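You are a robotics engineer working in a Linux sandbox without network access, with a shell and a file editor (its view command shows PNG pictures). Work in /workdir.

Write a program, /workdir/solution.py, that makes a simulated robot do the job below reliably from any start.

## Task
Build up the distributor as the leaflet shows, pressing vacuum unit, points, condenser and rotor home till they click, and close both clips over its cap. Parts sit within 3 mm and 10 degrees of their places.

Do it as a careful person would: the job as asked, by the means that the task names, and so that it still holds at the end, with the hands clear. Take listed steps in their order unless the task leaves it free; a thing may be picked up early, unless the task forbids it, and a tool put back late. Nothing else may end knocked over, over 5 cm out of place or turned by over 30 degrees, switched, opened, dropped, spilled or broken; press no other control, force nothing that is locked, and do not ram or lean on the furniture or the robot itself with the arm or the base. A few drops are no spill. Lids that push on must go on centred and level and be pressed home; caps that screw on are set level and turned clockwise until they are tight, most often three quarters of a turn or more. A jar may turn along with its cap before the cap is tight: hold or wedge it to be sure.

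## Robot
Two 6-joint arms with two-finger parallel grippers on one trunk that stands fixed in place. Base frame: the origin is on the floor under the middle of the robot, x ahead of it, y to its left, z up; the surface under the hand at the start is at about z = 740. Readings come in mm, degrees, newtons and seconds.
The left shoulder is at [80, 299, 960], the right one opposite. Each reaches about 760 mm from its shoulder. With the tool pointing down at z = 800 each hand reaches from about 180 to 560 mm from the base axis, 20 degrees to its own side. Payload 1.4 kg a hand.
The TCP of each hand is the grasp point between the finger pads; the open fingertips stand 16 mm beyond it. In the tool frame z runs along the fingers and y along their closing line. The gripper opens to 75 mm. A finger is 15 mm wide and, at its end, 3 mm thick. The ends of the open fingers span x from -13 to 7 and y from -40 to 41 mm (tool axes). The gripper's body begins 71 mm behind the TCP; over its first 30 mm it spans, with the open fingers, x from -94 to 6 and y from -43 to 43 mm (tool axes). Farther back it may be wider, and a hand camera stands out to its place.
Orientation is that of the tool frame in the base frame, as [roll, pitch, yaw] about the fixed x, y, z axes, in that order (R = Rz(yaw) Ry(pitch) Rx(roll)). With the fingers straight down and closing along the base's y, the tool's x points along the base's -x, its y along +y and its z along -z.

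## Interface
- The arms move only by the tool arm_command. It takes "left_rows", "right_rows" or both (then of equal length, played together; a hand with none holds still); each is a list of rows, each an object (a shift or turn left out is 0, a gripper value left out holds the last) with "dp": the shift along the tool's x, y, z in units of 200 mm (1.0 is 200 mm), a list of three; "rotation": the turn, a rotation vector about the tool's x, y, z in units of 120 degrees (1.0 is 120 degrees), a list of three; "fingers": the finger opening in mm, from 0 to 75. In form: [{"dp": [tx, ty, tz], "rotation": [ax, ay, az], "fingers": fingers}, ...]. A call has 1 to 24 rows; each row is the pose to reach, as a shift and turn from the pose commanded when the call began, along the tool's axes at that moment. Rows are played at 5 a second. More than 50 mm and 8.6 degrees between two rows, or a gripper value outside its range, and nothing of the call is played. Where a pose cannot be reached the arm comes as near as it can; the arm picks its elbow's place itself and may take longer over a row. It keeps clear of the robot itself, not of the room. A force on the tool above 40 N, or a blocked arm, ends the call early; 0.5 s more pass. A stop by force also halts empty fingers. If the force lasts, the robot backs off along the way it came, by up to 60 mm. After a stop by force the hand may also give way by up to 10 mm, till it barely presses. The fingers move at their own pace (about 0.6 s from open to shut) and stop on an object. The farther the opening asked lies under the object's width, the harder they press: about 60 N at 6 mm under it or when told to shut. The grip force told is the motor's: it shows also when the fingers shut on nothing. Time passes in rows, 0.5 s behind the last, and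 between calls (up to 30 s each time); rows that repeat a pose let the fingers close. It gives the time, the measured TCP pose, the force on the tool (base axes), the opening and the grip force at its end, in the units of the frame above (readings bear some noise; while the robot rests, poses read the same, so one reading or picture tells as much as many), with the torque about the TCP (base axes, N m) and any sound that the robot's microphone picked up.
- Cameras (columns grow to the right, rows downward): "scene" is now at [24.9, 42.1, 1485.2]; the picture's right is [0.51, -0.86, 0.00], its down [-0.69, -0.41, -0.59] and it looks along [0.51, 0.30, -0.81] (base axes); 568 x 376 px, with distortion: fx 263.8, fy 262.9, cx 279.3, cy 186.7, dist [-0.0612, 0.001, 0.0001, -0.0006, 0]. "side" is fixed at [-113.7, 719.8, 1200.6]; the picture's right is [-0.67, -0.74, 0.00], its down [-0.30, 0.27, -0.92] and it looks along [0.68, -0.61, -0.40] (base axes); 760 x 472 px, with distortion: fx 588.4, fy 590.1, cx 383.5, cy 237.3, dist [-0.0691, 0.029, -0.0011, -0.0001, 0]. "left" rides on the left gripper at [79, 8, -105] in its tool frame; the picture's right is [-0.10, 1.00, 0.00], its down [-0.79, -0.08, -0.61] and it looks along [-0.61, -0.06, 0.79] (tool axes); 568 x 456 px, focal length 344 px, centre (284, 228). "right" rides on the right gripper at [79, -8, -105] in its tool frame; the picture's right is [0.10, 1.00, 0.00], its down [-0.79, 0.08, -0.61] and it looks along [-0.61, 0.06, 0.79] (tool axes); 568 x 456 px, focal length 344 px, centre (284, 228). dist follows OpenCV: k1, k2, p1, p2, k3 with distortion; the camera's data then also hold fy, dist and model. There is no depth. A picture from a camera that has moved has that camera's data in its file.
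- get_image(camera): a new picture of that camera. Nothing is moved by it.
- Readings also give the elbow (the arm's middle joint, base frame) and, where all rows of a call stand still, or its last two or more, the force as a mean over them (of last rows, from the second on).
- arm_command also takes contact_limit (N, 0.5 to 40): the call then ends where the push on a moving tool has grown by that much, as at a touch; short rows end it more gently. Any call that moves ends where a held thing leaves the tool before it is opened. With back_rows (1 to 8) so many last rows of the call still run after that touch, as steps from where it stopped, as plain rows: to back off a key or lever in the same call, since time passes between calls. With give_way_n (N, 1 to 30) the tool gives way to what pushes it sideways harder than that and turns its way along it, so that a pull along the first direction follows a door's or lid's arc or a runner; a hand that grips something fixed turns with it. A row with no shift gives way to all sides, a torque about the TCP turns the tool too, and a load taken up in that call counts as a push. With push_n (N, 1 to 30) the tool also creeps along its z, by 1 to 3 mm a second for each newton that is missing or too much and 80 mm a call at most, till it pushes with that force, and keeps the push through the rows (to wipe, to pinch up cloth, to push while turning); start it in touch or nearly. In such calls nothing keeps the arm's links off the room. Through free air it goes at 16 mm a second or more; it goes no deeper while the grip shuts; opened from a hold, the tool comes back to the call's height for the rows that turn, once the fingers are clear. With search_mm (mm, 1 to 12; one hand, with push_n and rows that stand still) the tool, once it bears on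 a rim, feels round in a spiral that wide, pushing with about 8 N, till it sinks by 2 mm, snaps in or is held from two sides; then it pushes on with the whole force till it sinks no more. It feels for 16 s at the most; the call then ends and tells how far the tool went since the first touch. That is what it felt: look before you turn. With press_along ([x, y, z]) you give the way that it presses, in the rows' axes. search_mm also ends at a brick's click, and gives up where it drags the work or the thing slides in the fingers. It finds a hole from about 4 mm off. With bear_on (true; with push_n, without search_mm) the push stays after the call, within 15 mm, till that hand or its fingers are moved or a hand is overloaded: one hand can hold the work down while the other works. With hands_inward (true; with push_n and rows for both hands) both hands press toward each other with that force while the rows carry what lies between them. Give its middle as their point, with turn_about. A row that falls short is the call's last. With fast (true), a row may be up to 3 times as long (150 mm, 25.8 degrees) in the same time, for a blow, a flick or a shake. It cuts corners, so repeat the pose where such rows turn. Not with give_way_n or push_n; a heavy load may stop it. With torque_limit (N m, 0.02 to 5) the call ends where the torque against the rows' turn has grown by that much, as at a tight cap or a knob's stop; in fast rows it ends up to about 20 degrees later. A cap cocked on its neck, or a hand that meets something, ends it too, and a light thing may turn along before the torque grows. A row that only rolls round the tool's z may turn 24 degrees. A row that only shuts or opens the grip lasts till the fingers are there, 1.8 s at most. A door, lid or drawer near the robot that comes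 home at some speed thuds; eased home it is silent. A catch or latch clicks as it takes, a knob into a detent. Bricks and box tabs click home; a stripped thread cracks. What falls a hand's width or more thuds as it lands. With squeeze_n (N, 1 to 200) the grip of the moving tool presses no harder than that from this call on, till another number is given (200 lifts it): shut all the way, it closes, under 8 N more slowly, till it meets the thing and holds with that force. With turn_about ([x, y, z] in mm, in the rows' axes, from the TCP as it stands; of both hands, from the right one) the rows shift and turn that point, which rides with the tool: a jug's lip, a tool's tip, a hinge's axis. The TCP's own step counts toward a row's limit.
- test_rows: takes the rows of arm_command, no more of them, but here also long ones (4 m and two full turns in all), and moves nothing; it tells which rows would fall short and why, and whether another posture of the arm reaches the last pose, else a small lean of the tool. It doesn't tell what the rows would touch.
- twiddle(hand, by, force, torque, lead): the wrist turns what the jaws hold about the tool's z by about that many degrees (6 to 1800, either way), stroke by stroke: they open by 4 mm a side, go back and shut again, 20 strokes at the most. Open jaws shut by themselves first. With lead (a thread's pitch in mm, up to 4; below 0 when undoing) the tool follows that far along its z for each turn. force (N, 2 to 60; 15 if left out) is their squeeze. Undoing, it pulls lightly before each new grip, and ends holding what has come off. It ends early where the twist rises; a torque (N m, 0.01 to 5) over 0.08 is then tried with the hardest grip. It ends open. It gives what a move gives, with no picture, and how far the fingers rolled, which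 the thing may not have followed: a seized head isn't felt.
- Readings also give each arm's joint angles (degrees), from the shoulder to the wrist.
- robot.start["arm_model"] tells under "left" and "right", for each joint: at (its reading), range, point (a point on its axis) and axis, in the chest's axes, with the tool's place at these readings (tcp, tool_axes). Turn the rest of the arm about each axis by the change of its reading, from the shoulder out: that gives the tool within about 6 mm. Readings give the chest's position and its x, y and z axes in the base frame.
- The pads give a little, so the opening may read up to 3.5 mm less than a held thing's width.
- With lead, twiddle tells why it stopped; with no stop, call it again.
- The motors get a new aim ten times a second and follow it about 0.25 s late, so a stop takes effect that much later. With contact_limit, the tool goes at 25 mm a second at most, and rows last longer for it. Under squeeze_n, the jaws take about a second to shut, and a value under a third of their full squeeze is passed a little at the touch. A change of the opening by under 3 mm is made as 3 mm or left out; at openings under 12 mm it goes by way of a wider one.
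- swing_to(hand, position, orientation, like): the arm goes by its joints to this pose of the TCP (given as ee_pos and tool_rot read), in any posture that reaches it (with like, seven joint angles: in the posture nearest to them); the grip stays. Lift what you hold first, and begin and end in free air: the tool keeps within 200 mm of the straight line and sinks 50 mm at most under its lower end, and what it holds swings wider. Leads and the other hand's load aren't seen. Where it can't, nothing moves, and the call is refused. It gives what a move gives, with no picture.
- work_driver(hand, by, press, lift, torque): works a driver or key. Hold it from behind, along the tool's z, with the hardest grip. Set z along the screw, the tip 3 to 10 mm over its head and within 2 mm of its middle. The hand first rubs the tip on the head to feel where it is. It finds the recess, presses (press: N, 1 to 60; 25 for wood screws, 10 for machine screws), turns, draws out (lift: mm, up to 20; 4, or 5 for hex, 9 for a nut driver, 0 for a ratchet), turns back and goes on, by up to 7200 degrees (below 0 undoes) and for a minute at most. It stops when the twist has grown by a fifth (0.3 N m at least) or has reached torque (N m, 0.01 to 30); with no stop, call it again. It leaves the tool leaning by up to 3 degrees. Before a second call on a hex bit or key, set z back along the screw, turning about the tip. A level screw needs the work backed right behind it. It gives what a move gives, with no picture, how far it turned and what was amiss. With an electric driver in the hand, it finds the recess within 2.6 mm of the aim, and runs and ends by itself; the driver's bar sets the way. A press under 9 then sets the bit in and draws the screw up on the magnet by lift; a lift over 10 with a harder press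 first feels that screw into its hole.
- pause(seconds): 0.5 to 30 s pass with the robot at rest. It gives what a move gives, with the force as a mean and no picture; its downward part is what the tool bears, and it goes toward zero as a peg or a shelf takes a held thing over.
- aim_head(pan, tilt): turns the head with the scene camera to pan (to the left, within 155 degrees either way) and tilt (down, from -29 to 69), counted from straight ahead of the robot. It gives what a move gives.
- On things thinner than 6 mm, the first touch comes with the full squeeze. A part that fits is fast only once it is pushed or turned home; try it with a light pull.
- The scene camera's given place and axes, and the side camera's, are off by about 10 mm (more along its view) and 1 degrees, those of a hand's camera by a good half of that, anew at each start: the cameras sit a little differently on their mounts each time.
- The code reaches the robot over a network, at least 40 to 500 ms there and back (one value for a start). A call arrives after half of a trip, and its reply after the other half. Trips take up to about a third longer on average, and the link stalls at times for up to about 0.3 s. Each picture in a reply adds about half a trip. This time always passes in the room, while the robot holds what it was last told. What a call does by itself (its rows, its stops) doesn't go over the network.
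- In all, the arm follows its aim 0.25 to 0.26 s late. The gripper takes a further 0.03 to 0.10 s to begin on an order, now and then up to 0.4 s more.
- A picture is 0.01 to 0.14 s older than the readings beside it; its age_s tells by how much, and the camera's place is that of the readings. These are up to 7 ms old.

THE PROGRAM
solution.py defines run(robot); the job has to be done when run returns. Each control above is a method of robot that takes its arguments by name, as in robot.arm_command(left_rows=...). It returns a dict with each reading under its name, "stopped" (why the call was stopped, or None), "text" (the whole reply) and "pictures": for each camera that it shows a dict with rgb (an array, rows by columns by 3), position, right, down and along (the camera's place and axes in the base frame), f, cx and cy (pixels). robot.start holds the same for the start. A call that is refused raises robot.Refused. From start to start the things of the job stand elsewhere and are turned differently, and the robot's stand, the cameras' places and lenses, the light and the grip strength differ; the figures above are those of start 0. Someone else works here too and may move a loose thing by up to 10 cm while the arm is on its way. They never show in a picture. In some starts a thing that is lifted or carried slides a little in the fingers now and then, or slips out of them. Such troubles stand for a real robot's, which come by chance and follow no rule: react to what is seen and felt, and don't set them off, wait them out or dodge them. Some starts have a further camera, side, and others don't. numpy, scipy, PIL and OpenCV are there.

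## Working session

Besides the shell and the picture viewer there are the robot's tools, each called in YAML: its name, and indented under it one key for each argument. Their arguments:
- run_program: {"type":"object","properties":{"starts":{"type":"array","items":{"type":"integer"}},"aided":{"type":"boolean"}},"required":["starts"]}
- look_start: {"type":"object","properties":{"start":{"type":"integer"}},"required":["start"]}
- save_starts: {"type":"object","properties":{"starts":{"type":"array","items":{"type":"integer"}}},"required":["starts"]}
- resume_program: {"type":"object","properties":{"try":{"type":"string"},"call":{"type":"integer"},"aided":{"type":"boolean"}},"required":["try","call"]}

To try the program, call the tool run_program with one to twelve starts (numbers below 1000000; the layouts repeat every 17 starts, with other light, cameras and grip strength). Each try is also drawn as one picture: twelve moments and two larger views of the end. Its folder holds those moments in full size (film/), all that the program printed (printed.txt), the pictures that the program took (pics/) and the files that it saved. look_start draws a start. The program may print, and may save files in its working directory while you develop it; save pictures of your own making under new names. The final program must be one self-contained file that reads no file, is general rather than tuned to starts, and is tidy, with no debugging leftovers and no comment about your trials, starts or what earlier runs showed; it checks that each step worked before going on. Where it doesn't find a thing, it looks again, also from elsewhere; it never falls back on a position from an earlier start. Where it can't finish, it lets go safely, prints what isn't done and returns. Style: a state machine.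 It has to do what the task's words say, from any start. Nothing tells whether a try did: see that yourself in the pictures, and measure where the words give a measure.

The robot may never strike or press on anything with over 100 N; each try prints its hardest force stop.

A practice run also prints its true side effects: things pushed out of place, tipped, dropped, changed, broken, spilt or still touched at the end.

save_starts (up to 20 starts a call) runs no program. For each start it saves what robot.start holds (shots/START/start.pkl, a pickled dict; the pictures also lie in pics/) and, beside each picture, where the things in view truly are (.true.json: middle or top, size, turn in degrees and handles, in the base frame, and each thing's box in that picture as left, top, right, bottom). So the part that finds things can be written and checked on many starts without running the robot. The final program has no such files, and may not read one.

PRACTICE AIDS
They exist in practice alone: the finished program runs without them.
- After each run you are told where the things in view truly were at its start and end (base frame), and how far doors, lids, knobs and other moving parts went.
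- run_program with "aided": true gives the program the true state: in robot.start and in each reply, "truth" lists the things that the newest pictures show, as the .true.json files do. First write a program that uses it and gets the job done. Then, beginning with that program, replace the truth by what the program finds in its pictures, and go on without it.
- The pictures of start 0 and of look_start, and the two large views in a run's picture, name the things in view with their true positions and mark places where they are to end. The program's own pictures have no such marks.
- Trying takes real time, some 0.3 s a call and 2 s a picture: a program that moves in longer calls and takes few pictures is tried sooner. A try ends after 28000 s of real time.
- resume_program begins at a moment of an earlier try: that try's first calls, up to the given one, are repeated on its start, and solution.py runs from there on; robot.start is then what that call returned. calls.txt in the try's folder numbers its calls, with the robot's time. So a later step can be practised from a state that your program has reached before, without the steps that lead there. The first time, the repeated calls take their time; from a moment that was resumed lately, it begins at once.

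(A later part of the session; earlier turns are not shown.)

```bash
cd /workdir && cat src/g_crew.py src/d_arm.py
```

```text
# ----------------------------------------------------------------------------------------------
# Moving about and looking
# ----------------------------------------------------------------------------------------------

LOOSE = [CAP, PLATE, SHAFT, VACUUM, ROTOR, BLOCK, POINTS, WEIGHT, WEIGHT, CONDENSER]


def clip_frame(housing, side, angle):
    return housing @ pose(rz(90 - 90 * side)) @ pose(rx(-angle), CLIP_PIVOT)


class Crew:
    """The two arms, of which one works while the other is parked, and what they know of the bench."""

    def __init__(self, robot):
        self.link = Link(robot)
        self.arms = [Arm(self.link, name) for name in ("left", "right")]
        self.world = World(self.arms)
        self.floor, self.working, self.visited = 130, None, []

    @property
    def housing(self):
        return self.world.find(HOUSING)[0]

    @staticmethod
    def parking(arm):
        return nominal_joints(arm.side, pose(DOWN, (200, 420 * arm.side, 980)))

    def park(self):
        if self.working:
            self.travel(self.working, self.parking(self.working))
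            self.working = None

    def travel(self, arm, goal, opening=None):
        """Takes an arm to joint angles on a route clear of everything known."""
        if self.working is not arm:
            self.park()
        self.working = arm
        path = goal is not None and route(self.world.things, arm, goal, self.floor)
        if not path:
            raise Setback(f"the {arm.name} arm finds no route")
        arm.tweak = np.eye(4)
        if not arm.aim_known:
            arm.go(path[:1])
            arm.swing(path[0])
        arm.go(path)
        if opening is not None and abs(arm.opening - opening) > 2:
            arm.set_fingers(opening)

    @staticmethod
    def rise(arm, height):
        joints = raised(arm, arm.tool, height)
        if joints is not None:
            arm.go([joints])

    def look(self, arm):
        view = View(arm, self.link.picture(arm.name))
        if arm.load is None and len(self.world.mounts[arm]) < 5:
            self.world.measure_mount(view)
        return view

    def look_at(self, point, distance, arms=None, worth=None):
        """Looks at a point from a good place that has not been used for it before."""
        options = []
        for arm in arms or self.arms:
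            for cost, joints in viewpoints(self.world.things, arm, point, distance, self.floor):
                repeats = sum(other is arm and np.abs(joints - seen).max() < 12 for other, seen in self.visited[-12:])
                cost += 2 * repeats + 0.5 * (arm is not self.working) + norm(point - arm.foot) / 200
                options.append((cost - (worth(arm, joints) if worth else 0), arm, joints))
        for _, arm, joints in sorted(options, key=lambda option: option[0])[:6]:
            if arm is not self.working or route(self.world.things, arm, joints, self.floor):
                self.travel(arm, joints)
                self.visited.append((arm, joints))
                return self.look(arm)
        return None

    def sweep(self, interest, limit):
        """Yields views of the bench that go where the interest is greatest and use it up."""
        interest = interest.astype(np.float32)
        for _ in range(limit):
            smooth = cv2.GaussianBlur(interest, (0, 0), 40 / GRID_PACE)
            point = GRID[np.unravel_index(smooth.argmax(), smooth.shape)]
            interest *= 1 - 0.6 * (np.linalg.norm(GRID - point, axis=2) < 70)
            view = self.look_at(point, 350) or self.look_at(point, 430)
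            if view:
                yield view
                interest *= 1 - 0.8 * self.shown(view)

    def shown(self, view):
        """The part of the grid that a view shows well."""
        self.world.cover(view)
        return cv2.erode(view.shows(GRID)[1].astype(np.uint8), np.ones((13, 13), np.uint8))

    def bench(self):
        """The part of the grid that belongs to the job: round the housing and not under the leaflet."""
        x, y, _ = np.moveaxis(carry(inv(self.housing.frame), GRID), -1, 0)
        behind, beside, _ = np.moveaxis(carry(inv(self.world.find(LEAFLET)[0].frame), GRID), -1, 0)
        return (np.abs(x) < 250) & (np.abs(y) < 470) & ((behind < 0) | (np.abs(beside) > 210))

    def spot(self, view, kinds, region, anyhow=False):
        """Adds the things of these kinds that a view shows in a region to the map."""
        for kind in kinds:
            self.world.cover(view)
            rests = kind.rests if anyhow or kind is SHAFT else kind.rests[:2 if kind is POINTS else 1]
            fits = [self.world.identify(view, kind, point, rests) for point in self.world.spots(view, kind, region)]
            fits = [fit for fit in fits if fit and fit.convincing]
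            if fits:
                self.world.add(view, kind, max(fits, key=lambda fit: fit.score))

    def missing(self, kinds):
        return [kind for index, kind in enumerate(kinds) if kinds[:index].count(kind) >= len(self.world.find(kind))]

    def find_housing(self):
        ahead = (GRID[..., 0] > 320) & (np.linalg.norm(GRID[..., :2], axis=2) < 680)
        for view in self.sweep(ahead * np.exp(-(GRID[..., 1] / 400) ** 2) * (GRID[..., 0] < 560), 16):
            self.spot(view, [HOUSING], ahead)
            if self.world.find(HOUSING):
                return view
        raise Setback("the housing was not found")

    def calibrate(self, arm):
        """Looks at the housing from the places that tell most about an arm's errors."""
        def worth(_, joints):
            slopes = self.world.slopes_to(arm, joints, self.housing) / VIEW_NOISE[:, None]
            return 0.5 * np.linalg.slogdet(np.eye(6) + slopes @ self.world.covariance @ slopes.T)[1]

        views = []
        for _ in range(7):
            view = (self.look_at(self.housing.middle, 250, [arm], worth)
                    or self.look_at(self.housing.middle, 400, [arm], worth))
            if view and self.world.track(view, self.housing):
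                views.append(view)
            if view is None or len(views) == 4:
                break
        return views

    def survey(self):
        """Finds the housing, learns the arms' errors by it, and finds the leaflet and the parts."""
        self.world, self.working = World(self.arms), None
        for arm in sorted(self.arms, key=lambda arm: -arm.side * arm.tool[1, 3]):
            arm.swing(self.parking(arm))
        views = [self.find_housing()]
        self.world.things.append(Thing(LEAFLET, self.housing.frame @ shift(110, 0, 0)))
        for arm in sorted(self.arms, key=lambda arm: arm is not self.working):
            views += self.calibrate(arm)
        self.housing.anchor(np.eye(6) * 0.02 ** 2)
        self.world.things += [Thing(CLIP, clip_frame(self.housing.frame, side, CLIP_OPEN)) for side in (1, -1)]
        self.world.place_leaflet(views)
        interest = self.bench().astype(float)
        for view in views:
            self.spot(view, self.missing(LOOSE), self.bench())
            interest *= 1 - 0.8 * self.shown(view)
        for count, view in enumerate(self.sweep(interest, 20)):
            views.append(view)
            self.study(view, self.missing(LOOSE), self.bench(), anyhow=count > 9)
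            if not self.missing(LOOSE):
                break
        self.world.place_leaflet(views)
        self.floor = 0

    def study(self, view, kinds, region, anyhow):
        """Measures the large things that a view shows and looks for those that are missing."""
        for kind in (HOUSING, CAP, PLATE):
            for thing in self.world.find(kind):
                self.world.track(view, thing)
        self.spot(view, kinds, region, anyhow)
# ----------------------------------------------------------------------------------------------
# The arms: kinematics, and moves that allow for soft joints with friction
# ----------------------------------------------------------------------------------------------

JOINT_LOW = np.array([-148, -88, 22, -88, 2, -118.0])
JOINT_HIGH = np.array([173, 118, 175, 88, 178, 118.0])
STIFFNESS = np.array([80, 80, 80, 10, 10, 10]) * DEG
FRICTION = np.array([0.32, 0.7, 0.32, 0.27, 0.35, 0.3])
BACKLASH = 0.1
FOREARM, FOREARM_ANGLE = math.hypot(245, 60), heading((245, 60))

# An arm's errors: the shift of its foot, its joints' zeros, their sag per metre of lever, and the
# step from the wrist's nominal tool to the fingers.
ERRORS_MEAN = np.array([0] * 9 + [0, 1.5, 0.3, 4.5, 4.5, 0] + [-1.9, 0, -1.8, 0, 0, 0])
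ERRORS_SPREAD = np.array([9, 9, 6] + [1.5, 1.5, 1.5, 2.5, 2, 2] + [0.01, 0.8, 0.8, 2.5, 3, 0.01]
                         + [1, 1, 1.5, 0.2, 0.2, 0.2])


class Setback(Exception):
    """A step did not go as planned."""


def link_frames(side, joints):
    """The frames of the six joints and of the tool."""
    frames = [pose(rz(-side * joints[0]), (60, 300 * side, 960))]
    for link in ((ry(joints[1]), (20, 0, 0)), (ry(joints[2] - 90), (0, 0, 264)), (ry(joints[3] - 90), (245, 0, 60)),
                 (rx(side * (joints[4] - 90)), (0, 0, -74)), (rz(side * joints[5]),), (DOWN, (-44, 0, -166.3))):
        frames.append(frames[-1] @ pose(*link))
    return np.array(frames)


def joint_axes(side, frames):
    return frames[range(6), :3, [2, 1, 1, 1, 0, 2]] * np.array([-side, 1, 1, 1, side, side])[:, None]


def joint_slopes(side, frames, frame):
    """The step that a frame on the hand takes, in its own axes, per degree of each joint."""
    axes = joint_axes(side, frames)
    shifts = np.cross(axes, frame[:3, 3] - frames[:6, :3, 3]) * DEG
    return np.hstack([shifts @ frame[:3, :3], axes @ frame[:3, :3]]).T


def levers(side, joints):
    """The lever of the hand's weight about each joint, in metres."""
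    frames = link_frames(side, joints)
    reach, axes = carry(frames[6], (-34, 0, -100)) - frames[:6, :3, 3], joint_axes(side, frames)
    return (reach[:, 0] * axes[:, 1] - reach[:, 1] * axes[:, 0]) / 1000


def nominal_joints(side, tool):
    """The joint angles for a tool pose, or None where it is out of reach."""
    wrist = carry(tool, (-44, 0, -166.3)) - (60, 300 * side, 960)
    turn = rz(-heading(wrist)) @ tool[:3, :3] @ DOWN
    pitch, roll = heading((turn[2, 2], turn[0, 2])), -math.asin(min(max(turn[1, 2], -1), 1)) / DEG
    out, up = math.hypot(*wrist[:2]) - 20 + 74 * sin(pitch), wrist[2] + 74 * cos(pitch)
    straight = (out ** 2 + up ** 2 - 264 ** 2 - FOREARM ** 2) / (2 * 264 * FOREARM)
    if abs(straight) > 1:
        return None
    bend = math.acos(straight) / DEG
    shoulder = heading((up, out)) - heading((264 + FOREARM * straight, FOREARM * sin(bend)))
    elbow = bend + FOREARM_ANGLE
    return np.array([-side * heading(wrist), shoulder, elbow, wrap(pitch - shoulder - elbow + 180),
                     90 + side * roll, side * heading((turn[1, 1], turn[1, 0]))])


def joint_room(joints):
    """How many degrees the joint nearest to its limit has left."""
    return -1.0 if joints is None else float(np.minimum(joints - JOINT_LOW, JOINT_HIGH - joints).min())


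def nominal_mount(side):
    along = unit([-0.6092, -0.0597 * side, 0.7907])
    down = unit(np.cross(along, [-0.0975 * side, 0.9952, 0]))
    return pose(np.array([np.cross(down, along), down, along]).T, (79.3, 7.7 * side, -104.8))


class Link:
    """The line to the robot: keeps the newest readings and counts the clicks heard."""

    def __init__(self, robot):
        self.robot, self.readings, self.clicks = robot, robot.start, 0

    def call(self, control, **arguments):
        try:
            self.readings = getattr(self.robot, control)(**arguments)
        except self.robot.Refused as refusal:
            raise Setback(f"{control} was refused: {refusal}") from None
        return self.listen(self.readings)

    def listen(self, reply):
        self.clicks += any(sound in str(reply.get("heard")) for sound in ("snap", "click"))
        return reply

    def picture(self, camera):
        return Picture(self.listen(self.robot.get_image(camera=camera))["pictures"][camera])


class Arm:
    """One arm. Joint angles are those that it reads; poses are the true ones, as far as known."""

    def __init__(self, link, name):
        self.link, self.name, self.side = link, name, 1 if name == "left" else -1
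        self.foot = np.array([60, 300 * self.side, TABLE])
        self.errors = ERRORS_MEAN.copy()
        self.mount = nominal_mount(self.side)
        self.lead, self.drift, self.slack = np.array([FRICTION, -FRICTION]), np.zeros(6), np.zeros(6)
        self.aim, self.aim_known = self.joints, False
        self.load, self.tweak = None, np.eye(4)

    def reading(self, key):
        return self.link.readings[f"{self.name}_{key}"]

    @property
    def joints(self):
        turn = Rotation.from_euler("xyz", self.reading("tool_rot"), degrees=True).as_matrix()
        joints = np.delete(self.reading("joint angles"), 2)
        frames = link_frames(self.side, joints)
        slopes = joint_slopes(self.side, frames, frames[6])
        miss = step_between(frames[6], pose(turn, self.reading("ee_pos")))
        trust = slopes.T * [0.2, 0.2, 0.2, 1, 1, 1]
        return joints + np.linalg.solve(trust @ slopes + np.eye(6), trust @ miss) + self.slack

    @property
    def opening(self):
        return self.reading("opening")

    @property
    def force(self):
        return np.array(self.link.readings.get(f"{self.name}_mean force", self.reading("wrist_force")))

    @property
    def tool(self):
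        return self.tool_at(self.joints) @ self.tweak

    def true_frames(self, joints):
        frames = link_frames(self.side, joints + self.errors[3:9] + self.errors[9:15] * levers(self.side, joints))
        frames[:, :3, 3] += self.errors[:3]
        frames[6] = frames[6] @ step_pose(self.errors[15:])
        return frames

    def tool_at(self, joints):
        return self.true_frames(joints)[6]

    def camera_slopes(self, joints):
        """The camera's pose, and the step that it takes for each of the arm's errors."""
        frames = self.true_frames(joints)
        camera = frames[6] @ self.mount
        slopes = joint_slopes(self.side, frames, camera)
        return camera, np.hstack([np.vstack([camera[:3, :3].T, np.zeros((3, 3))]), slopes,
                                  slopes * levers(self.side, joints), adjoint(inv(self.mount))])

    def joints_for(self, tool):
        """The joint angles that truly put the tool there, or None."""
        bare = shift(*-self.errors[:3]) @ tool @ inv(step_pose(self.errors[15:]))
        joints = nominal_joints(self.side, bare)
        if joints is None:
            return None
        joints -= self.errors[3:9]
        return joints - self.errors[9:15] * levers(self.side, joints)

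    def reach(self, tool):
        joints = self.joints_for(tool @ inv(self.tweak))
        if joint_room(joints) < 0:
            raise Setback(f"the {self.name} arm cannot reach a pose")
        return joints

    def strain(self, force, point, joints=None):
        """How far the joints must be aimed beyond their places to press with a force at a point."""
        slopes = joint_slopes(self.side, self.true_frames(self.joints if joints is None else joints), pose(at=point))
        return slopes[:3].T @ force / (1000 * DEG * STIFFNESS)

    def burden(self):
        """The strain that carries the load."""
        if self.load is None:
            return np.zeros(6)
        return self.strain(self.load.kind.weight * UP, carry(self.tool, self.load.middle))

    def play(self, aims, fingers=None, **options):
        """Aims the joints at these angles in turn, five a second."""
        steps, last, self.drift = [], self.aim, np.zeros(6)
        for aim in aims:
            aim = np.clip(aim, JOINT_LOW - [0, 0, 4, 0, 0, 0], JOINT_HIGH)
            way = step_between(link_frames(self.side, last)[6], link_frames(self.side, aim)[6])
            count = math.ceil(max(norm(way[:3]) / 44, norm(way[3:]) / 8, 0.5))
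            steps += list(np.linspace(last, aim, count + 1)[1:])
            last = aim
        self.take_up_slack(steps)
        for first in range(0, len(steps), 24):
            start = link_frames(self.side, self.aim)[6]
            ways = [step_between(start, link_frames(self.side, aim)[6]) for aim in steps[first:first + 24]]
            rows = [{"dp": (way[:3] / 200).tolist(), "rotation": (way[3:] / 120).tolist()} for way in ways]
            if fingers is not None:
                rows[0]["fingers"] = float(fingers)
            reply = self.link.call("arm_command", **{f"{self.name}_rows": rows}, **options)
            self.aim = steps[first + len(rows) - 1]
            if reply["stopped"] or "out of reach" in reply["text"]:
                self.aim, self.aim_known = self.joints, False
                raise Setback(f"the {self.name} arm was stopped: {reply['stopped'] or 'out of reach'}")

    def take_up_slack(self, aims):
        """Follows the backlash of the first joint, the one that no weight holds to one side."""
        link, drag = self.joints[0], FRICTION[0] - BACKLASH
        motor = link - self.slack[0]
        for aim in aims:
            motor = np.clip(motor, aim[0] - drag, aim[0] + drag)
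            link = np.clip(link, motor - BACKLASH, motor + BACKLASH)
        self.slack[0] = link - motor

    def swing(self, joints):
        """Goes to these joint angles through free air, which also makes the aim known."""
        tool = link_frames(self.side, joints)[6]
        angles = Rotation.from_matrix(tool[:3, :3]).as_euler("xyz", degrees=True)
        self.take_up_slack([joints])
        reply = self.link.call("swing_to", hand=self.name, position=tool[:3, 3].tolist(),
                               orientation=angles.tolist(), like=np.insert(joints, 2, 0).tolist())
        self.aim_known = not reply["stopped"]
        self.aim = joints if self.aim_known else self.joints

    def set_fingers(self, opening, **options):
        self.play([self.aim] * 4, fingers=min(max(opening, 0), 75), **options)

    def line(self, goal, pace):
        """Joint angles along a straight line to a tool pose, at so many millimetres a row."""
        start = self.tool
        way = step_between(start, goal)
        count = math.ceil(max(norm(way[:3]), 3 * norm(way[3:]), 0.01) / pace)
        return [self.reach(blend(start, goal, k / count)) for k in range(1, count + 1)]

    def follow(self, path, load=0, free=True):
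        """Goes along joint angles, aiming each joint ahead by as much as friction holds it back."""
        start, strain = self.joints, self.burden() + load
        lag = self.aim - start - self.burden()
        leads = np.where(self.drift == [[1], [-1]], lag, self.lead)
        lead, ways, place, aims = np.clip(lag, leads[1], leads[0]), np.zeros(6), start, []
        for index, joints in enumerate(path):
            ahead = path[min(index + 3, len(path) - 1)] - place
            ways = np.where(np.abs(ahead) > 0.06, np.sign(ahead), ways)
            lead = np.select([ways > 0, ways < 0], leads, lead)
            if not aims:
                rows = math.ceil(np.abs(start + lead + strain - self.aim).max() / 0.4)
                aims += list(np.linspace(self.aim, start + lead + strain, min(rows, 6) + 1)[1:])
            aims.append(joints + lead + strain)
            place = joints
        self.play(aims)
        if free:
            lag = self.aim - self.joints - strain
            self.drift = ways * (ways * (self.joints - start) > 0.1) * (np.abs(lag) < FRICTION + 1)
            self.lead += 0.2 * (self.drift == [[1], [-1]]) * (lag - self.lead)

    def bear(self, joints, forces, point):
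        """Eases the aim over to press with one force after the other, at these joint angles."""
        aims = [self.aim]
        for force in forces:
            strain = self.strain(force, point)
            aim = joints + strain + np.clip(2 * strain, self.lead[1], self.lead[0]) + self.burden()
            aims += list(np.linspace(aims[-1], aim, min(math.ceil(np.abs(aim - aims[-1]).max() / 0.8), 6) + 2)[1:])
        self.play(aims[1:])

    def go(self, corners):
        """Goes briskly from one set of joint angles to the next, and slows down toward the last."""
        path, self.drift = [self.joints], np.zeros(6)
        for corner in corners:
            way = step_between(self.tool_at(path[-1]), self.tool_at(corner))
            count = math.ceil(max(norm(way[:3]) / 28, norm(way[3:]) / 6.5, np.abs(corner - path[-1]).max() / 6) - 0.02)
            path += list(np.linspace(path[-1], corner, count + 1)[1:])
        if len(path) > 1:
            self.follow(path[1:-1] + [path[-2] + share * (path[-1] - path[-2]) for share in (0.6, 0.85, 1)], free=False)

    def glide(self, goal, pace=1.5, free=True):
        self.follow(self.line(goal, pace), free=free)

    def settle(self, goal, tolerance):
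        """Glides to a pose, and again while the readings show the fingertips too far from it."""
        for _ in range(4):
            self.glide(goal)
            if norm(carry(self.tool - goal, (0, 0, 10))) < tolerance:
                break
```

```bash
cd /workdir && cat src/f_plan.py
```

```text
# ----------------------------------------------------------------------------------------------
# Planning: room for the hand, routes, viewpoints, grasps and the seats of the parts
# ----------------------------------------------------------------------------------------------

HAND_CORNERS = np.array([[x, side * thick, z] for z, far, thick in zip(FINGER_Z, FINGER_FAR, FINGER_THICK)
                         for x in (far, FINGER_NEAR) for side in (-1, 1)])
CAMERA_MIDDLE, CAMERA_RADIUS = np.array([84, 0, -112]), 25
CAMERA_CORNERS = np.array([[x, y, z] for x, z in ((92, -103), (105, -116)) for y in (-25, 25)])
STAND_FRONT, STAND_TOP = 161, 856
FINGERTIP, SHOVE_OPENING = np.array([2.5, 0, 16]), 6


def box_gap(points, low, high):
    return np.linalg.norm(np.maximum(np.maximum(low - points, points - high), 0), axis=1)


def hand_gap(points, opening):
    """The least distance from the hand to points in the tool's axes."""
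    x, y, z = points.T
    beside = np.abs(y) - opening / 2
    finger = np.array([np.maximum(0.74 * (np.interp(z, FINGER_Z, FINGER_FAR) - x), x - FINGER_NEAR),
                       np.maximum(-beside, beside - np.interp(z, FINGER_Z, FINGER_THICK)), np.maximum(z - 16, -71 - z)])
    finger = np.linalg.norm(np.maximum(finger, 0), axis=0) + np.minimum(finger.max(axis=0), 0)
    body = box_gap(points, (-94, -50, -105), (12, 50, -66))
    motor = box_gap(points, (-44, 0, -170), (-44, 0, -105)) - 38
    camera = box_gap(points, (0, -8, CAMERA_MIDDLE[2]), CAMERA_MIDDLE + (0, 8, 0)) - CAMERA_RADIUS
    return float(min(finger.min(), body.min(), motor.min(), camera.min()))


def hand_corners(opening):
    return HAND_CORNERS + np.sign(HAND_CORNERS * [0, 1, 0]) * opening / 2


def bench_gap(tool, opening):
    """The height of the hand's lowest point over the bench."""
    lowest = min((hand_corners(opening) @ tool[2, :3]).min(), CAMERA_MIDDLE @ tool[2, :3] - CAMERA_RADIUS)
    return lowest + tool[2, 3] - TABLE


def stand_gap(arm, joints, opening):
    """The room between the hand and the robot's own stand, as the robot reckons it."""
    x, _, z = carry(link_frames(arm.side, joints)[6], np.vstack([hand_corners(opening), CAMERA_CORNERS])).T
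    return np.maximum(x - STAND_FRONT, z - STAND_TOP).min()


def things_gap(things, tool, opening, enough=30):
    """The least distance from the hand to some things; more than enough is not told apart."""
    gap, back = enough, inv(tool)
    for thing in things:
        if hand_gap(carry(back, thing.middle)[None], opening) < thing.kind.mesh.radius + gap:
            gap = min(gap, hand_gap(carry(back @ thing.frame, thing.kind.cloud), opening))
    return gap


def points_gap(things, points, enough):
    gap = enough
    for thing in things:
        local = carry(inv(thing.frame), points)
        local = local[box_gap(local, thing.kind.mesh.low, thing.kind.mesh.high) < gap]
        if len(local):
            gap = min(gap, thing.kind.tree.query(local, distance_upper_bound=gap)[0].min())
    return gap


def arm_gap(things, arm, joints, opening, floor=0):
    """The room that the arm and its load have at these joint angles."""
    frames = arm.true_frames(joints)
    tool, forearm = frames[6], np.linspace(frames[2, :3, 3], frames[3, :3, 3], 6)
    gap = min(bench_gap(tool, opening) - floor, things_gap(things, tool, opening), stand_gap(arm, joints, opening) - 4,
              points_gap(things, np.vstack([forearm, frames[4, :3, 3]]), 80) - 50)
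    if arm.load:
        mesh = arm.load.kind.mesh
        points = carry(tool @ arm.load.frame, mesh.cloud(mesh.radius / 5))
        gap = min(gap, points[:, 2].min() - TABLE - floor, points_gap(things, points, 30))
    return gap


def raised(arm, tool, height):
    """Joint angles that hold the tool so much higher, drawn in as far as the arm's reach demands."""
    inward = unit((arm.foot - tool[:3, 3]) * [1, 1, 0])
    for drawn in np.arange(0, 2.01, 0.125) * height:
        joints = arm.joints_for(shift(*(height * UP + drawn * inward)) @ tool)
        if joint_room(joints) > 1:
            return joints
    return None


def route(things, arm, goal, floor=0):
    """Joint angles that lead clear of everything to the goal: up, across and down."""
    start, opening = arm.joints, arm.opening
    ends = [(joints, arm.tool_at(joints), arm_gap(things, arm, joints, opening, floor)) for joints in (start, goal)]

    def clear(a, b):
        way = step_between(arm.tool_at(a), arm.tool_at(b))
        for joints in np.linspace(a, b, math.ceil(max(norm(way[:3]) / 15, np.abs(b - a).max() / 5)) + 1)[1:]:
            place = arm.tool_at(joints)[:3, 3]
            needed = min(24, *(min(gap - 2, 5) + 0.15 * max(norm((place - tool[:3, 3]) * [1, 1, 0.3]) - 12, 0)
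                               for _, tool, gap in ends))
            if arm_gap(things, arm, joints, opening, floor) < needed:
                return False
        return True

    cruise = 160 if norm((ends[0][1] - ends[1][1])[:2, 3]) > 60 else 0
    for level in TABLE + np.concatenate([np.arange(cruise, 361, 40), np.arange(cruise - 40, -1, -40)]):
        corners = [joints if tool[2, 3] > level else raised(arm, tool, level - tool[2, 3]) for joints, tool, _ in ends]
        if all(corner is not None for corner in corners):
            path = [start, *corners, goal]
            if clear(*corners) and clear(*path[:2]) and clear(*path[2:]):
                return path[1:]
    return None


def viewpoints(things, arm, point, distance, floor=0):
    """Joint angles from which the arm's camera shows a point clear of the fingers, the best first."""
    found, outward = [], heading(point - arm.foot)
    for turn, tilt in itertools.product(range(-100, 101, 25), (-15, 0, 15, 30, 42)):
        rot = rz(outward + turn) @ ry(-tilt) @ DOWN
        eye = point - distance * rot @ [-sin(19), 0, cos(19)]
        joints = arm.joints_for(pose(rot, eye - rot @ arm.mount[:3, 3]))
        if joint_room(joints) > 4 and arm_gap(things, arm, joints, arm.opening, floor) > 20:
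            hidden = points_gap([t for t in things if norm(t.middle - point) > t.kind.mesh.radius],
                                np.linspace(point, eye, 25)[2:], 15) < 15
            found.append((abs(turn) / 100 + abs(tilt - 5) / 30 + 3 * hidden, joints))
    return sorted(found, key=lambda entry: entry[0])


class Grasp:
    """A way to hold a part: the tool's pose in the part's axes. A firm one will do for seating it."""

    def __init__(self, tool, middle, width, play, cost=0.0, firm=True):
        self.tool, self.middle, self.width, self.play, self.cost, self.firm = tool, middle, width, play, cost, firm
        self.opening, self.square, self.shifted = width + 2 * play, tool, False

    def skewed(self, kind, frame):
        """Rougher grasps of the part at a frame, turned about the vertical and leaning sideways."""
        up, most = frame[2, :3], 0 if kind in ROUND_GRIPS else min(20, 520 / self.width)
        level = unit(np.cross(up, self.tool[:3, 1]))
        for turn, lean in itertools.product({0, -most, most}, range(-28, 29, 7)):
            tool = pose(rotmat(up * turn) @ rotmat(level * lean), self.middle) @ shift(*-self.middle) @ self.tool
            tool = shift(*(up * max(0, 1 - bench_gap(frame @ tool, self.opening)))) @ tool
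            x, y, z = carry(inv(tool), kind.cloud).T
            bitten = y[(z < 13.5) & (np.abs(x - FINGERTIP[0]) < 6) & (np.abs(y) < self.opening / 2)]
            if (turn or lean) and len(bitten) and np.ptp(bitten) > self.width * cos(lean) - 1.5:
                grasp = Grasp(tool, self.middle, self.width, self.play, self.cost + abs(turn) / 15 + abs(lean) / 8, False)
                grasp.square = self.tool
                yield grasp


def grasps(kind, middle, width, turns, tilts, depths, play=6, cost=0.0, firm=True, axes=LEVEL):
    """Grasps that come down on a point, closing along y turned about z and tilted about that line."""
    found = []
    for turn, tilt, depth in itertools.product(turns, tilts, depths):
        tool = pose(axes @ rz(turn) @ ry(tilt) @ DOWN, middle) @ shift(-2, 0, -depth)
        if hand_gap(carry(inv(tool), kind.cloud), width + 2 * play) > 0.9:
            found.append(Grasp(tool, np.array(middle, float), width, play, cost + 0.15 * (depth - depths[0]), firm))
    return found


ROUND, HALVES, QUARTERS = range(0, 360, 15), (0, 180), (90, 270)
ALL_TILTS, SOME_TILTS = range(-180, 180, 9), (0, -10, 10, -20, 20, -30, 30, -40, 40, -48, 48)
ROUND_GRIPS = (PLATE, SHAFT, ROTOR, CAP)
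GRASPS = {
    VACUUM: grasps(VACUUM, (-36.8, 0, 0), 45.6, HALVES, range(-72, 73, 6), (4,), play=8),
    PLATE: grasps(PLATE, (0, 0, 13), 23.2, ROUND, SOME_TILTS, (9, 11, 13), play=4),
    POINTS: grasps(POINTS, (0, 0, 12), 28, QUARTERS, ALL_TILTS, (12.5, 14))
    + grasps(POINTS, (-8.5, 0, 9.5), 13.6, HALVES, ALL_TILTS, (11, 13), cost=1, firm=False)
    + grasps(POINTS, (-8.5, 0, 8.4), 17, HALVES, ALL_TILTS, (11, 13, 14.5), cost=1, firm=False, axes=rx(90)),
    CONDENSER: grasps(CONDENSER, (0, 0, 11), 24, QUARTERS, ALL_TILTS, (12.5, 13.5))
    + grasps(CONDENSER, (0, 0, 8.8), 16.4, HALVES, SOME_TILTS, (11, 13), cost=1, firm=False),
    SHAFT: grasps(SHAFT, (0, 0, 88), 11.6, ROUND, range(-60, 61, 10), (7, 10), play=4)
    + grasps(SHAFT, (0, 0, 45), 11.8, ROUND, (85, 100, 115, 130, -85, -100, -115, -130), (10,), cost=1, firm=False)
    + grasps(SHAFT, (0, 0, 88), 11.6, ROUND, (70, -70, 80, -80), (10,), play=4, cost=1, firm=False),
    WEIGHT: sum((grasps(WEIGHT, (22 * cos(a), 22 * sin(a), 5.5), 15.3, (a + 90, a + 270), SOME_TILTS, (12, 13.5), 5,
                        abs(a - 40) / 40, 15 < a < 75) for a in (10, 25, 40, 55, 70, 82)), [])
    + grasps(WEIGHT, (12.2, 11.8, 5.5), 46, (40, 220), SOME_TILTS, (12, 13.5), 5, cost=1.5, firm=False),
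    ROTOR: grasps(ROTOR, (0, 0, 9.5), 24, ROUND, SOME_TILTS, (9, 12)),
    CAP: grasps(CAP, (0, 0, 89), 17.2, ROUND, SOME_TILTS, (3, 8), play=5),
}


class Seat:
    """Where a part belongs on its base and from which way it comes.

    Three distances from there tell where it meets the mouth, where it is surely inside, and
    where it is let go. A part that is turned in stands in its bore already."""

    def __init__(self, kind, base, frames, mouth, inside, let_go=0.0, way=-UP, clicks=False, turned_in=False,
                 tolerance=(2.2, 7.5)):
        self.kind, self.base, self.frames, self.way, self.tolerance = kind, base, frames, np.array(way, float), tolerance
        self.mouth, self.inside, self.let_go, self.clicks, self.turned_in = mouth, inside, let_go, clicks, turned_in


def turns_at(place, turns):
    return [pose(rz(turn), place) for turn in turns]


SEATS = [
    Seat(VACUUM, HOUSING, [shift(-30.8, 0, 54)], 12.7, 8.5, way=(1, 0, 0), clicks=True),
    Seat(PLATE, HOUSING, [shift(0, 0, 74)], 10, 4),
    Seat(POINTS, PLATE, [shift(0, 25.5, 4)], 4.4, 2.9, clicks=True),
    Seat(CONDENSER, PLATE, turns_at((0, -25.5, 4), HALVES), 4.4, 2.9, clicks=True),
    Seat(SHAFT, HOUSING, turns_at((0, 0, 39.3), ROUND), 52.7, 43, tolerance=(12, 12)),
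    Seat(SHAFT, HOUSING, turns_at((0, 0, 33.6), HALVES), 5.7, 2.8, turned_in=True),
    Seat(WEIGHT, SHAFT, turns_at((0, 0, 72), (90,)), 11.3, 8, let_go=5),
    Seat(WEIGHT, SHAFT, turns_at((0, 0, 72), (270,)), 11.3, 8, let_go=5),
    Seat(ROTOR, SHAFT, turns_at((0, 0, 84.3), (270,)), 9.7, 5, clicks=True),
    Seat(CAP, HOUSING, turns_at((0, 0, 78), HALVES), 6, 3),
]


class Move:
    """A part's way from where it lies: the arm, the grasp, and its seat or a stop on the bench.

    A part that is shoved is not held: the grasp is where the fingertips start behind it."""

    def __init__(self, cost, part, arm, grasp, goal, final=False, shoved=False):
        self.cost, self.part, self.arm, self.grasp, self.goal = cost, part, arm, grasp, goal
        self.final, self.shoved = final, shoved


def cheapest(costs, count):
    return dict(sorted(costs.items(), key=lambda item: item[1])[:count])


class Planner:
    """Finds a grasp that serves both where a part lies and at its seat, or else a stop between."""

    def __init__(self, arms, others, part, seat, base, shunned):
        self.arms, self.others, self.part, self.seat, self.base, self.shunned = arms, others, part, seat, base, shunned
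        self.lying = [thing for thing in others if thing.kind in GRASPS and not thing.aloft]
        self.way = base[:3, :3] @ seat.way
        self.choices = list(itertools.product(arms, GRASPS[part.kind]))

    @staticmethod
    def awkwardness(arm, tool, opening, rise):
        """The cost of a tool pose for an arm that must get there from a rise away."""
        joints = arm.joints_for(tool)
        if joint_room(joints) < 2.5 or joint_room(arm.joints_for(shift(*rise) @ tool)) < 0.5:
            return math.inf
        if tool[0, 3] < 350 and stand_gap(arm, joints, opening) < 12:
            return math.inf
        return ((angle_between(tool[:3, 2], -UP) / 35) ** 2 + max(0, 1 - joint_room(joints) / 15) * 2
                + max(0, 60 - joints[2]) / 25)

    def reachable(self, frame, choices, low=0.8):
        """The cost of those pairs of an arm and a grasp that get at the part over an empty bench."""
        costs = {}
        for arm, grasp in choices:
            tool = frame @ grasp.tool
            if tool[2, 2] < -0.6 and abs(tool[2, 1]) < 0.5 and bench_gap(tool, grasp.opening) > low:
                lean = abs(tool[2, 1])
                cost = self.awkwardness(arm, tool, grasp.opening, 10 * UP) + grasp.cost + 5 * lean
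                if cost < math.inf and (lean < 0.2 or not grasp.firm):
                    costs[arm, grasp] = cost
        return costs

    def room(self, tool, opening, rise, things=None):
        """The hand's least distance from things at a pose and on its way up from there."""
        gap = 10
        for share in (0, 0.4, 1):
            if gap > -1:
                gap = things_gap(self.others if things is None else things, shift(*(share * rise)) @ tool, opening, gap)
        return gap

    def distrust(self, arm, grasp):
        """The cost of being like the grasps that have led to setbacks."""
        return 2 * sum(arm is other and norm(step_between(tool, grasp.tool)[3:]) < 22 for other, tool in self.shunned)

    def level_choices(self, up):
        """The pairs of an arm and a grasp that come from above and close level, given the part's upward way."""
        return [(arm, grasp) for arm, grasp in self.choices
                if abs(up @ grasp.tool[:3, 1]) < 0.2 and up @ grasp.tool[:3, 2] < -0.6]

    def picks(self, frame=None, rough=True):
        """The cost of each way to pick the part up, with rough ways only where there is no good one."""
        def roomy(choices):
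            costs = {}
            for (arm, grasp), cost in cheapest(self.reachable(frame, choices), None).items():
                room = self.room(frame @ grasp.tool, grasp.opening, 40 * UP) if len(costs) < 250 else 0
                if room > 2:
                    costs[arm, grasp] = cost + (10 - room) / 3 + self.distrust(arm, grasp)
            return costs

        frame = self.part.frame if frame is None else frame
        level = self.level_choices(frame[2, :3])
        costs = roomy(level)
        if rough and min(costs.values(), default=math.inf) > 5:
            costs.update(roomy((arm, skewed) for arm, grasp in level for skewed in grasp.skewed(self.part.kind, frame)))
        return costs

    def blindness(self, arm, tool, goal):
        """The cost of a poor view of the seat from the camera."""
        camera = shift(*(-self.way * self.seat.mouth)) @ tool @ arm.mount
        mouth = goal[:3, 3] - self.way * self.seat.mouth
        _, down, along = carry(inv(camera), mouth)
        steep = angle_between(mouth - camera[:3, 3], -UP)
        return max(0, -down / along - 0.35) * 25 + max(0, steep - 60) / 10 + max(0, 18 - steep) / 4

    def seatings(self, choices, enough=12, least_room=0.3):
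        """The cheapest moves by which these pairs of an arm and a grasp seat the part."""
        options, rise = [], -self.way * (self.seat.mouth + 12)
        for ((arm, grasp), before), frame in itertools.product(choices.items(), self.seat.frames):
            goal = self.base @ frame
            tool = shift(*(-self.way * self.seat.let_go)) @ goal @ grasp.tool
            if grasp.firm and tool[2, 2] < -0.6 and bench_gap(tool, grasp.opening) > 4:
                cost = before + self.awkwardness(arm, tool, grasp.opening, rise)
                if cost < math.inf:
                    cost += self.blindness(arm, tool, goal)
                    options.append((Move(cost, self.part, arm, grasp, goal, final=True), tool))
        moves = {}
        for move, tool in sorted(options, key=lambda option: option[0].cost):
            if len(moves) < enough and (move.arm, move.grasp) not in moves:
                room = self.room(tool, move.grasp.width + 2, rise)
                if room > least_room and self.room(tool, move.grasp.opening, 2 * rise, self.lying) > 6 + least_room:
                    move.cost += max(0, 4 - room) / 2
                    moves[move.arm, move.grasp] = move
        return moves

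    def ways_down(self, now):
        """The turns in which a part that lay so may be let go on the bench, each with the one it comes to rest in."""
        kind = self.part.kind
        if kind is SHAFT:
            now = ry(65) @ rz(heading((-now[2, 0], now[2, 1])))
        yield now, now
        for rest in (rest[:3, :3] for rest in kind.rests if kind in (POINTS, CONDENSER, ROTOR)):
            if abs(rest[2] @ now[2]) < 0.5 and rest[2, 2] > now[2, 2] - 0.5:
                yield rest @ rotmat(unit(np.cross(now[2], rest[2])) * 24), rest

    def prospects(self, rest):
        """What remains to be done after each way to pick the part from this turn: seat it, or tip it farther up."""
        choices = self.level_choices(rest[2])
        costs = {choice: move.cost for choice, move in self.seatings(dict.fromkeys(choices, 0), 60).items()}
        for held, then in self.ways_down(rest):
            frame = shift(0, 0, TABLE) @ self.part.kind.resting(held)
            for arm, grasp in choices if then[2, 2] > rest[2, 2] + 0.5 else []:
                tool = frame @ grasp.tool
                if tool[2, 2] < -0.7 and abs(tool[2, 1]) < 0.2 and bench_gap(tool, grasp.opening) > -1:
                    costs.setdefault((arm, grasp), 16 - 8 * then[2, 2])
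        return costs

    def relay(self, picks, spots):
        """The move to the stop on the bench from which the seat is best reached, or None."""
        picks, best, kind = cheapest(picks, 50), None, self.part.kind
        for held, rest in self.ways_down(kind.lying_near(self.part.frame)[:3, :3]):
            prospects = self.prospects(rest)
            for spot, turn in itertools.product(spots, range(0, 360, 30)):
                goal = pose(rz(turn), spot) @ kind.resting(held)
                puts = {choice: cost + picks[choice] for choice, cost in self.reachable(goal, picks, -1).items()}
                if puts and norm(step_between(self.part.frame, goal)) > 25:
                    onward = self.reachable(pose(rz(turn), spot) @ kind.resting(rest), prospects)
                    onward = sorted(cost + prospects[choice] for choice, cost in onward.items())
                    onward = np.mean(onward[:4]) if len(onward) > 1 else 30 + abs(spot[1]) / 100
                    for (arm, grasp), cost in cheapest(puts, 3).items():
                        if ((best is None or cost + onward < best.cost)
                                and self.room(goal @ grasp.tool, grasp.opening, 40 * UP) > 9):
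                            best = Move(cost + onward, self.part, arm, grasp, goal)
        return best

    def strokes(self, course, length):
        """The moves that shove the part so far along the bench with the fingertips, the cheapest first."""
        part, moves = self.part, []
        points = carry(part.frame, part.kind.cloud)
        centre, way = points.mean(axis=0) * [1, 1, 0], rz(course)[:, 0]
        along, across, _ = ((points - centre) @ rz(course)).T
        tip = centre + way * (along[np.abs(across) < 9].min() - 14) + (TABLE + 5) * UP
        for swing, lean, roll in itertools.product(range(0, 360, 30), (8, 20, 32, 44), range(0, 360, 30)):
            tool = pose(rz(swing) @ rx(lean) @ rz(roll) @ DOWN, tip) @ shift(*-FINGERTIP)
            tool = shift(0, 0, 2 - bench_gap(tool, SHOVE_OPENING)) @ tool
            for arm in self.arms if carry(tool, FINGERTIP)[2] < TABLE + 6 else []:
                cost = sum(self.awkwardness(arm, shift(*(step * way)) @ tool, SHOVE_OPENING, 10 * UP)
                           for step in (0, length + 8)) / 2
                grasp = Grasp(inv(part.frame) @ tool, part.kind.mesh.middle, SHOVE_OPENING, 0)
                moves.append(Move(cost + self.distrust(arm, grasp), part, arm, grasp,
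                                  shift(*((length + 8) * way)) @ part.frame, shoved=True))
        return sorted((move for move in moves if move.cost < math.inf), key=lambda move: move.cost)

    def shove(self):
        """The move that shoves a part which the fingers cannot get round to a better place, or None."""
        part, places = self.part, []
        points = carry(part.frame, part.kind.cloud)
        for course, length in itertools.product(range(0, 360, 30), (30, 60)):
            way = rz(course)[:, 0] * length
            gaps = [points_gap(self.others, points + share * way, 50) for share in (0, 0.3, 0.6, 1)]
            if min(gaps[1:]) > min(gaps[0], 8):
                picks = self.picks(shift(*way) @ part.frame, rough=False)
                far = min(norm(part.middle + way - arm.foot) for arm in self.arms)
                places.append((np.mean(sorted([*picks.values(), 12, 12, 12, 12])[:4]) - gaps[-1] / 10
                               + max(0, far - 480) / 15 + length / 40, course, length))
        for _, course, length in sorted(places):
            for move in self.strokes(course, length):
                start, end = part.frame @ move.grasp.tool, move.goal @ move.grasp.tool
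                if (self.room(start, SHOVE_OPENING, 40 * UP, [part]) > 2
                        and all(self.room(blend(start, end, share), SHOVE_OPENING, 40 * UP) > 4 for share in (0, 0.5, 1))):
                    return move
        return None

    def seat_is_open(self):
        """Whether the part and the hand have room at the seat."""
        goal, reach = self.base @ self.seat.frames[0], np.linspace(0, self.seat.mouth + 30, 4)
        passage = np.vstack([carry(goal, self.part.kind.cloud) - out * self.way for out in reach])
        return points_gap(self.lying, passage, 6) > 5 and self.seatings(dict.fromkeys(self.choices, 0), 1)

    def plan(self, spots):
        """The best move for the part, or None."""
        if not self.seat_is_open():
            return None
        picks = self.picks()
        move = min(self.seatings(picks).values(), key=lambda move: move.cost, default=None)
        if (move is None or move.cost > 7) and not self.seat.turned_in:
            relay = self.relay(picks, spots)
            if relay and (move is None or relay.cost + 4 < move.cost):
                return relay
        return move
```

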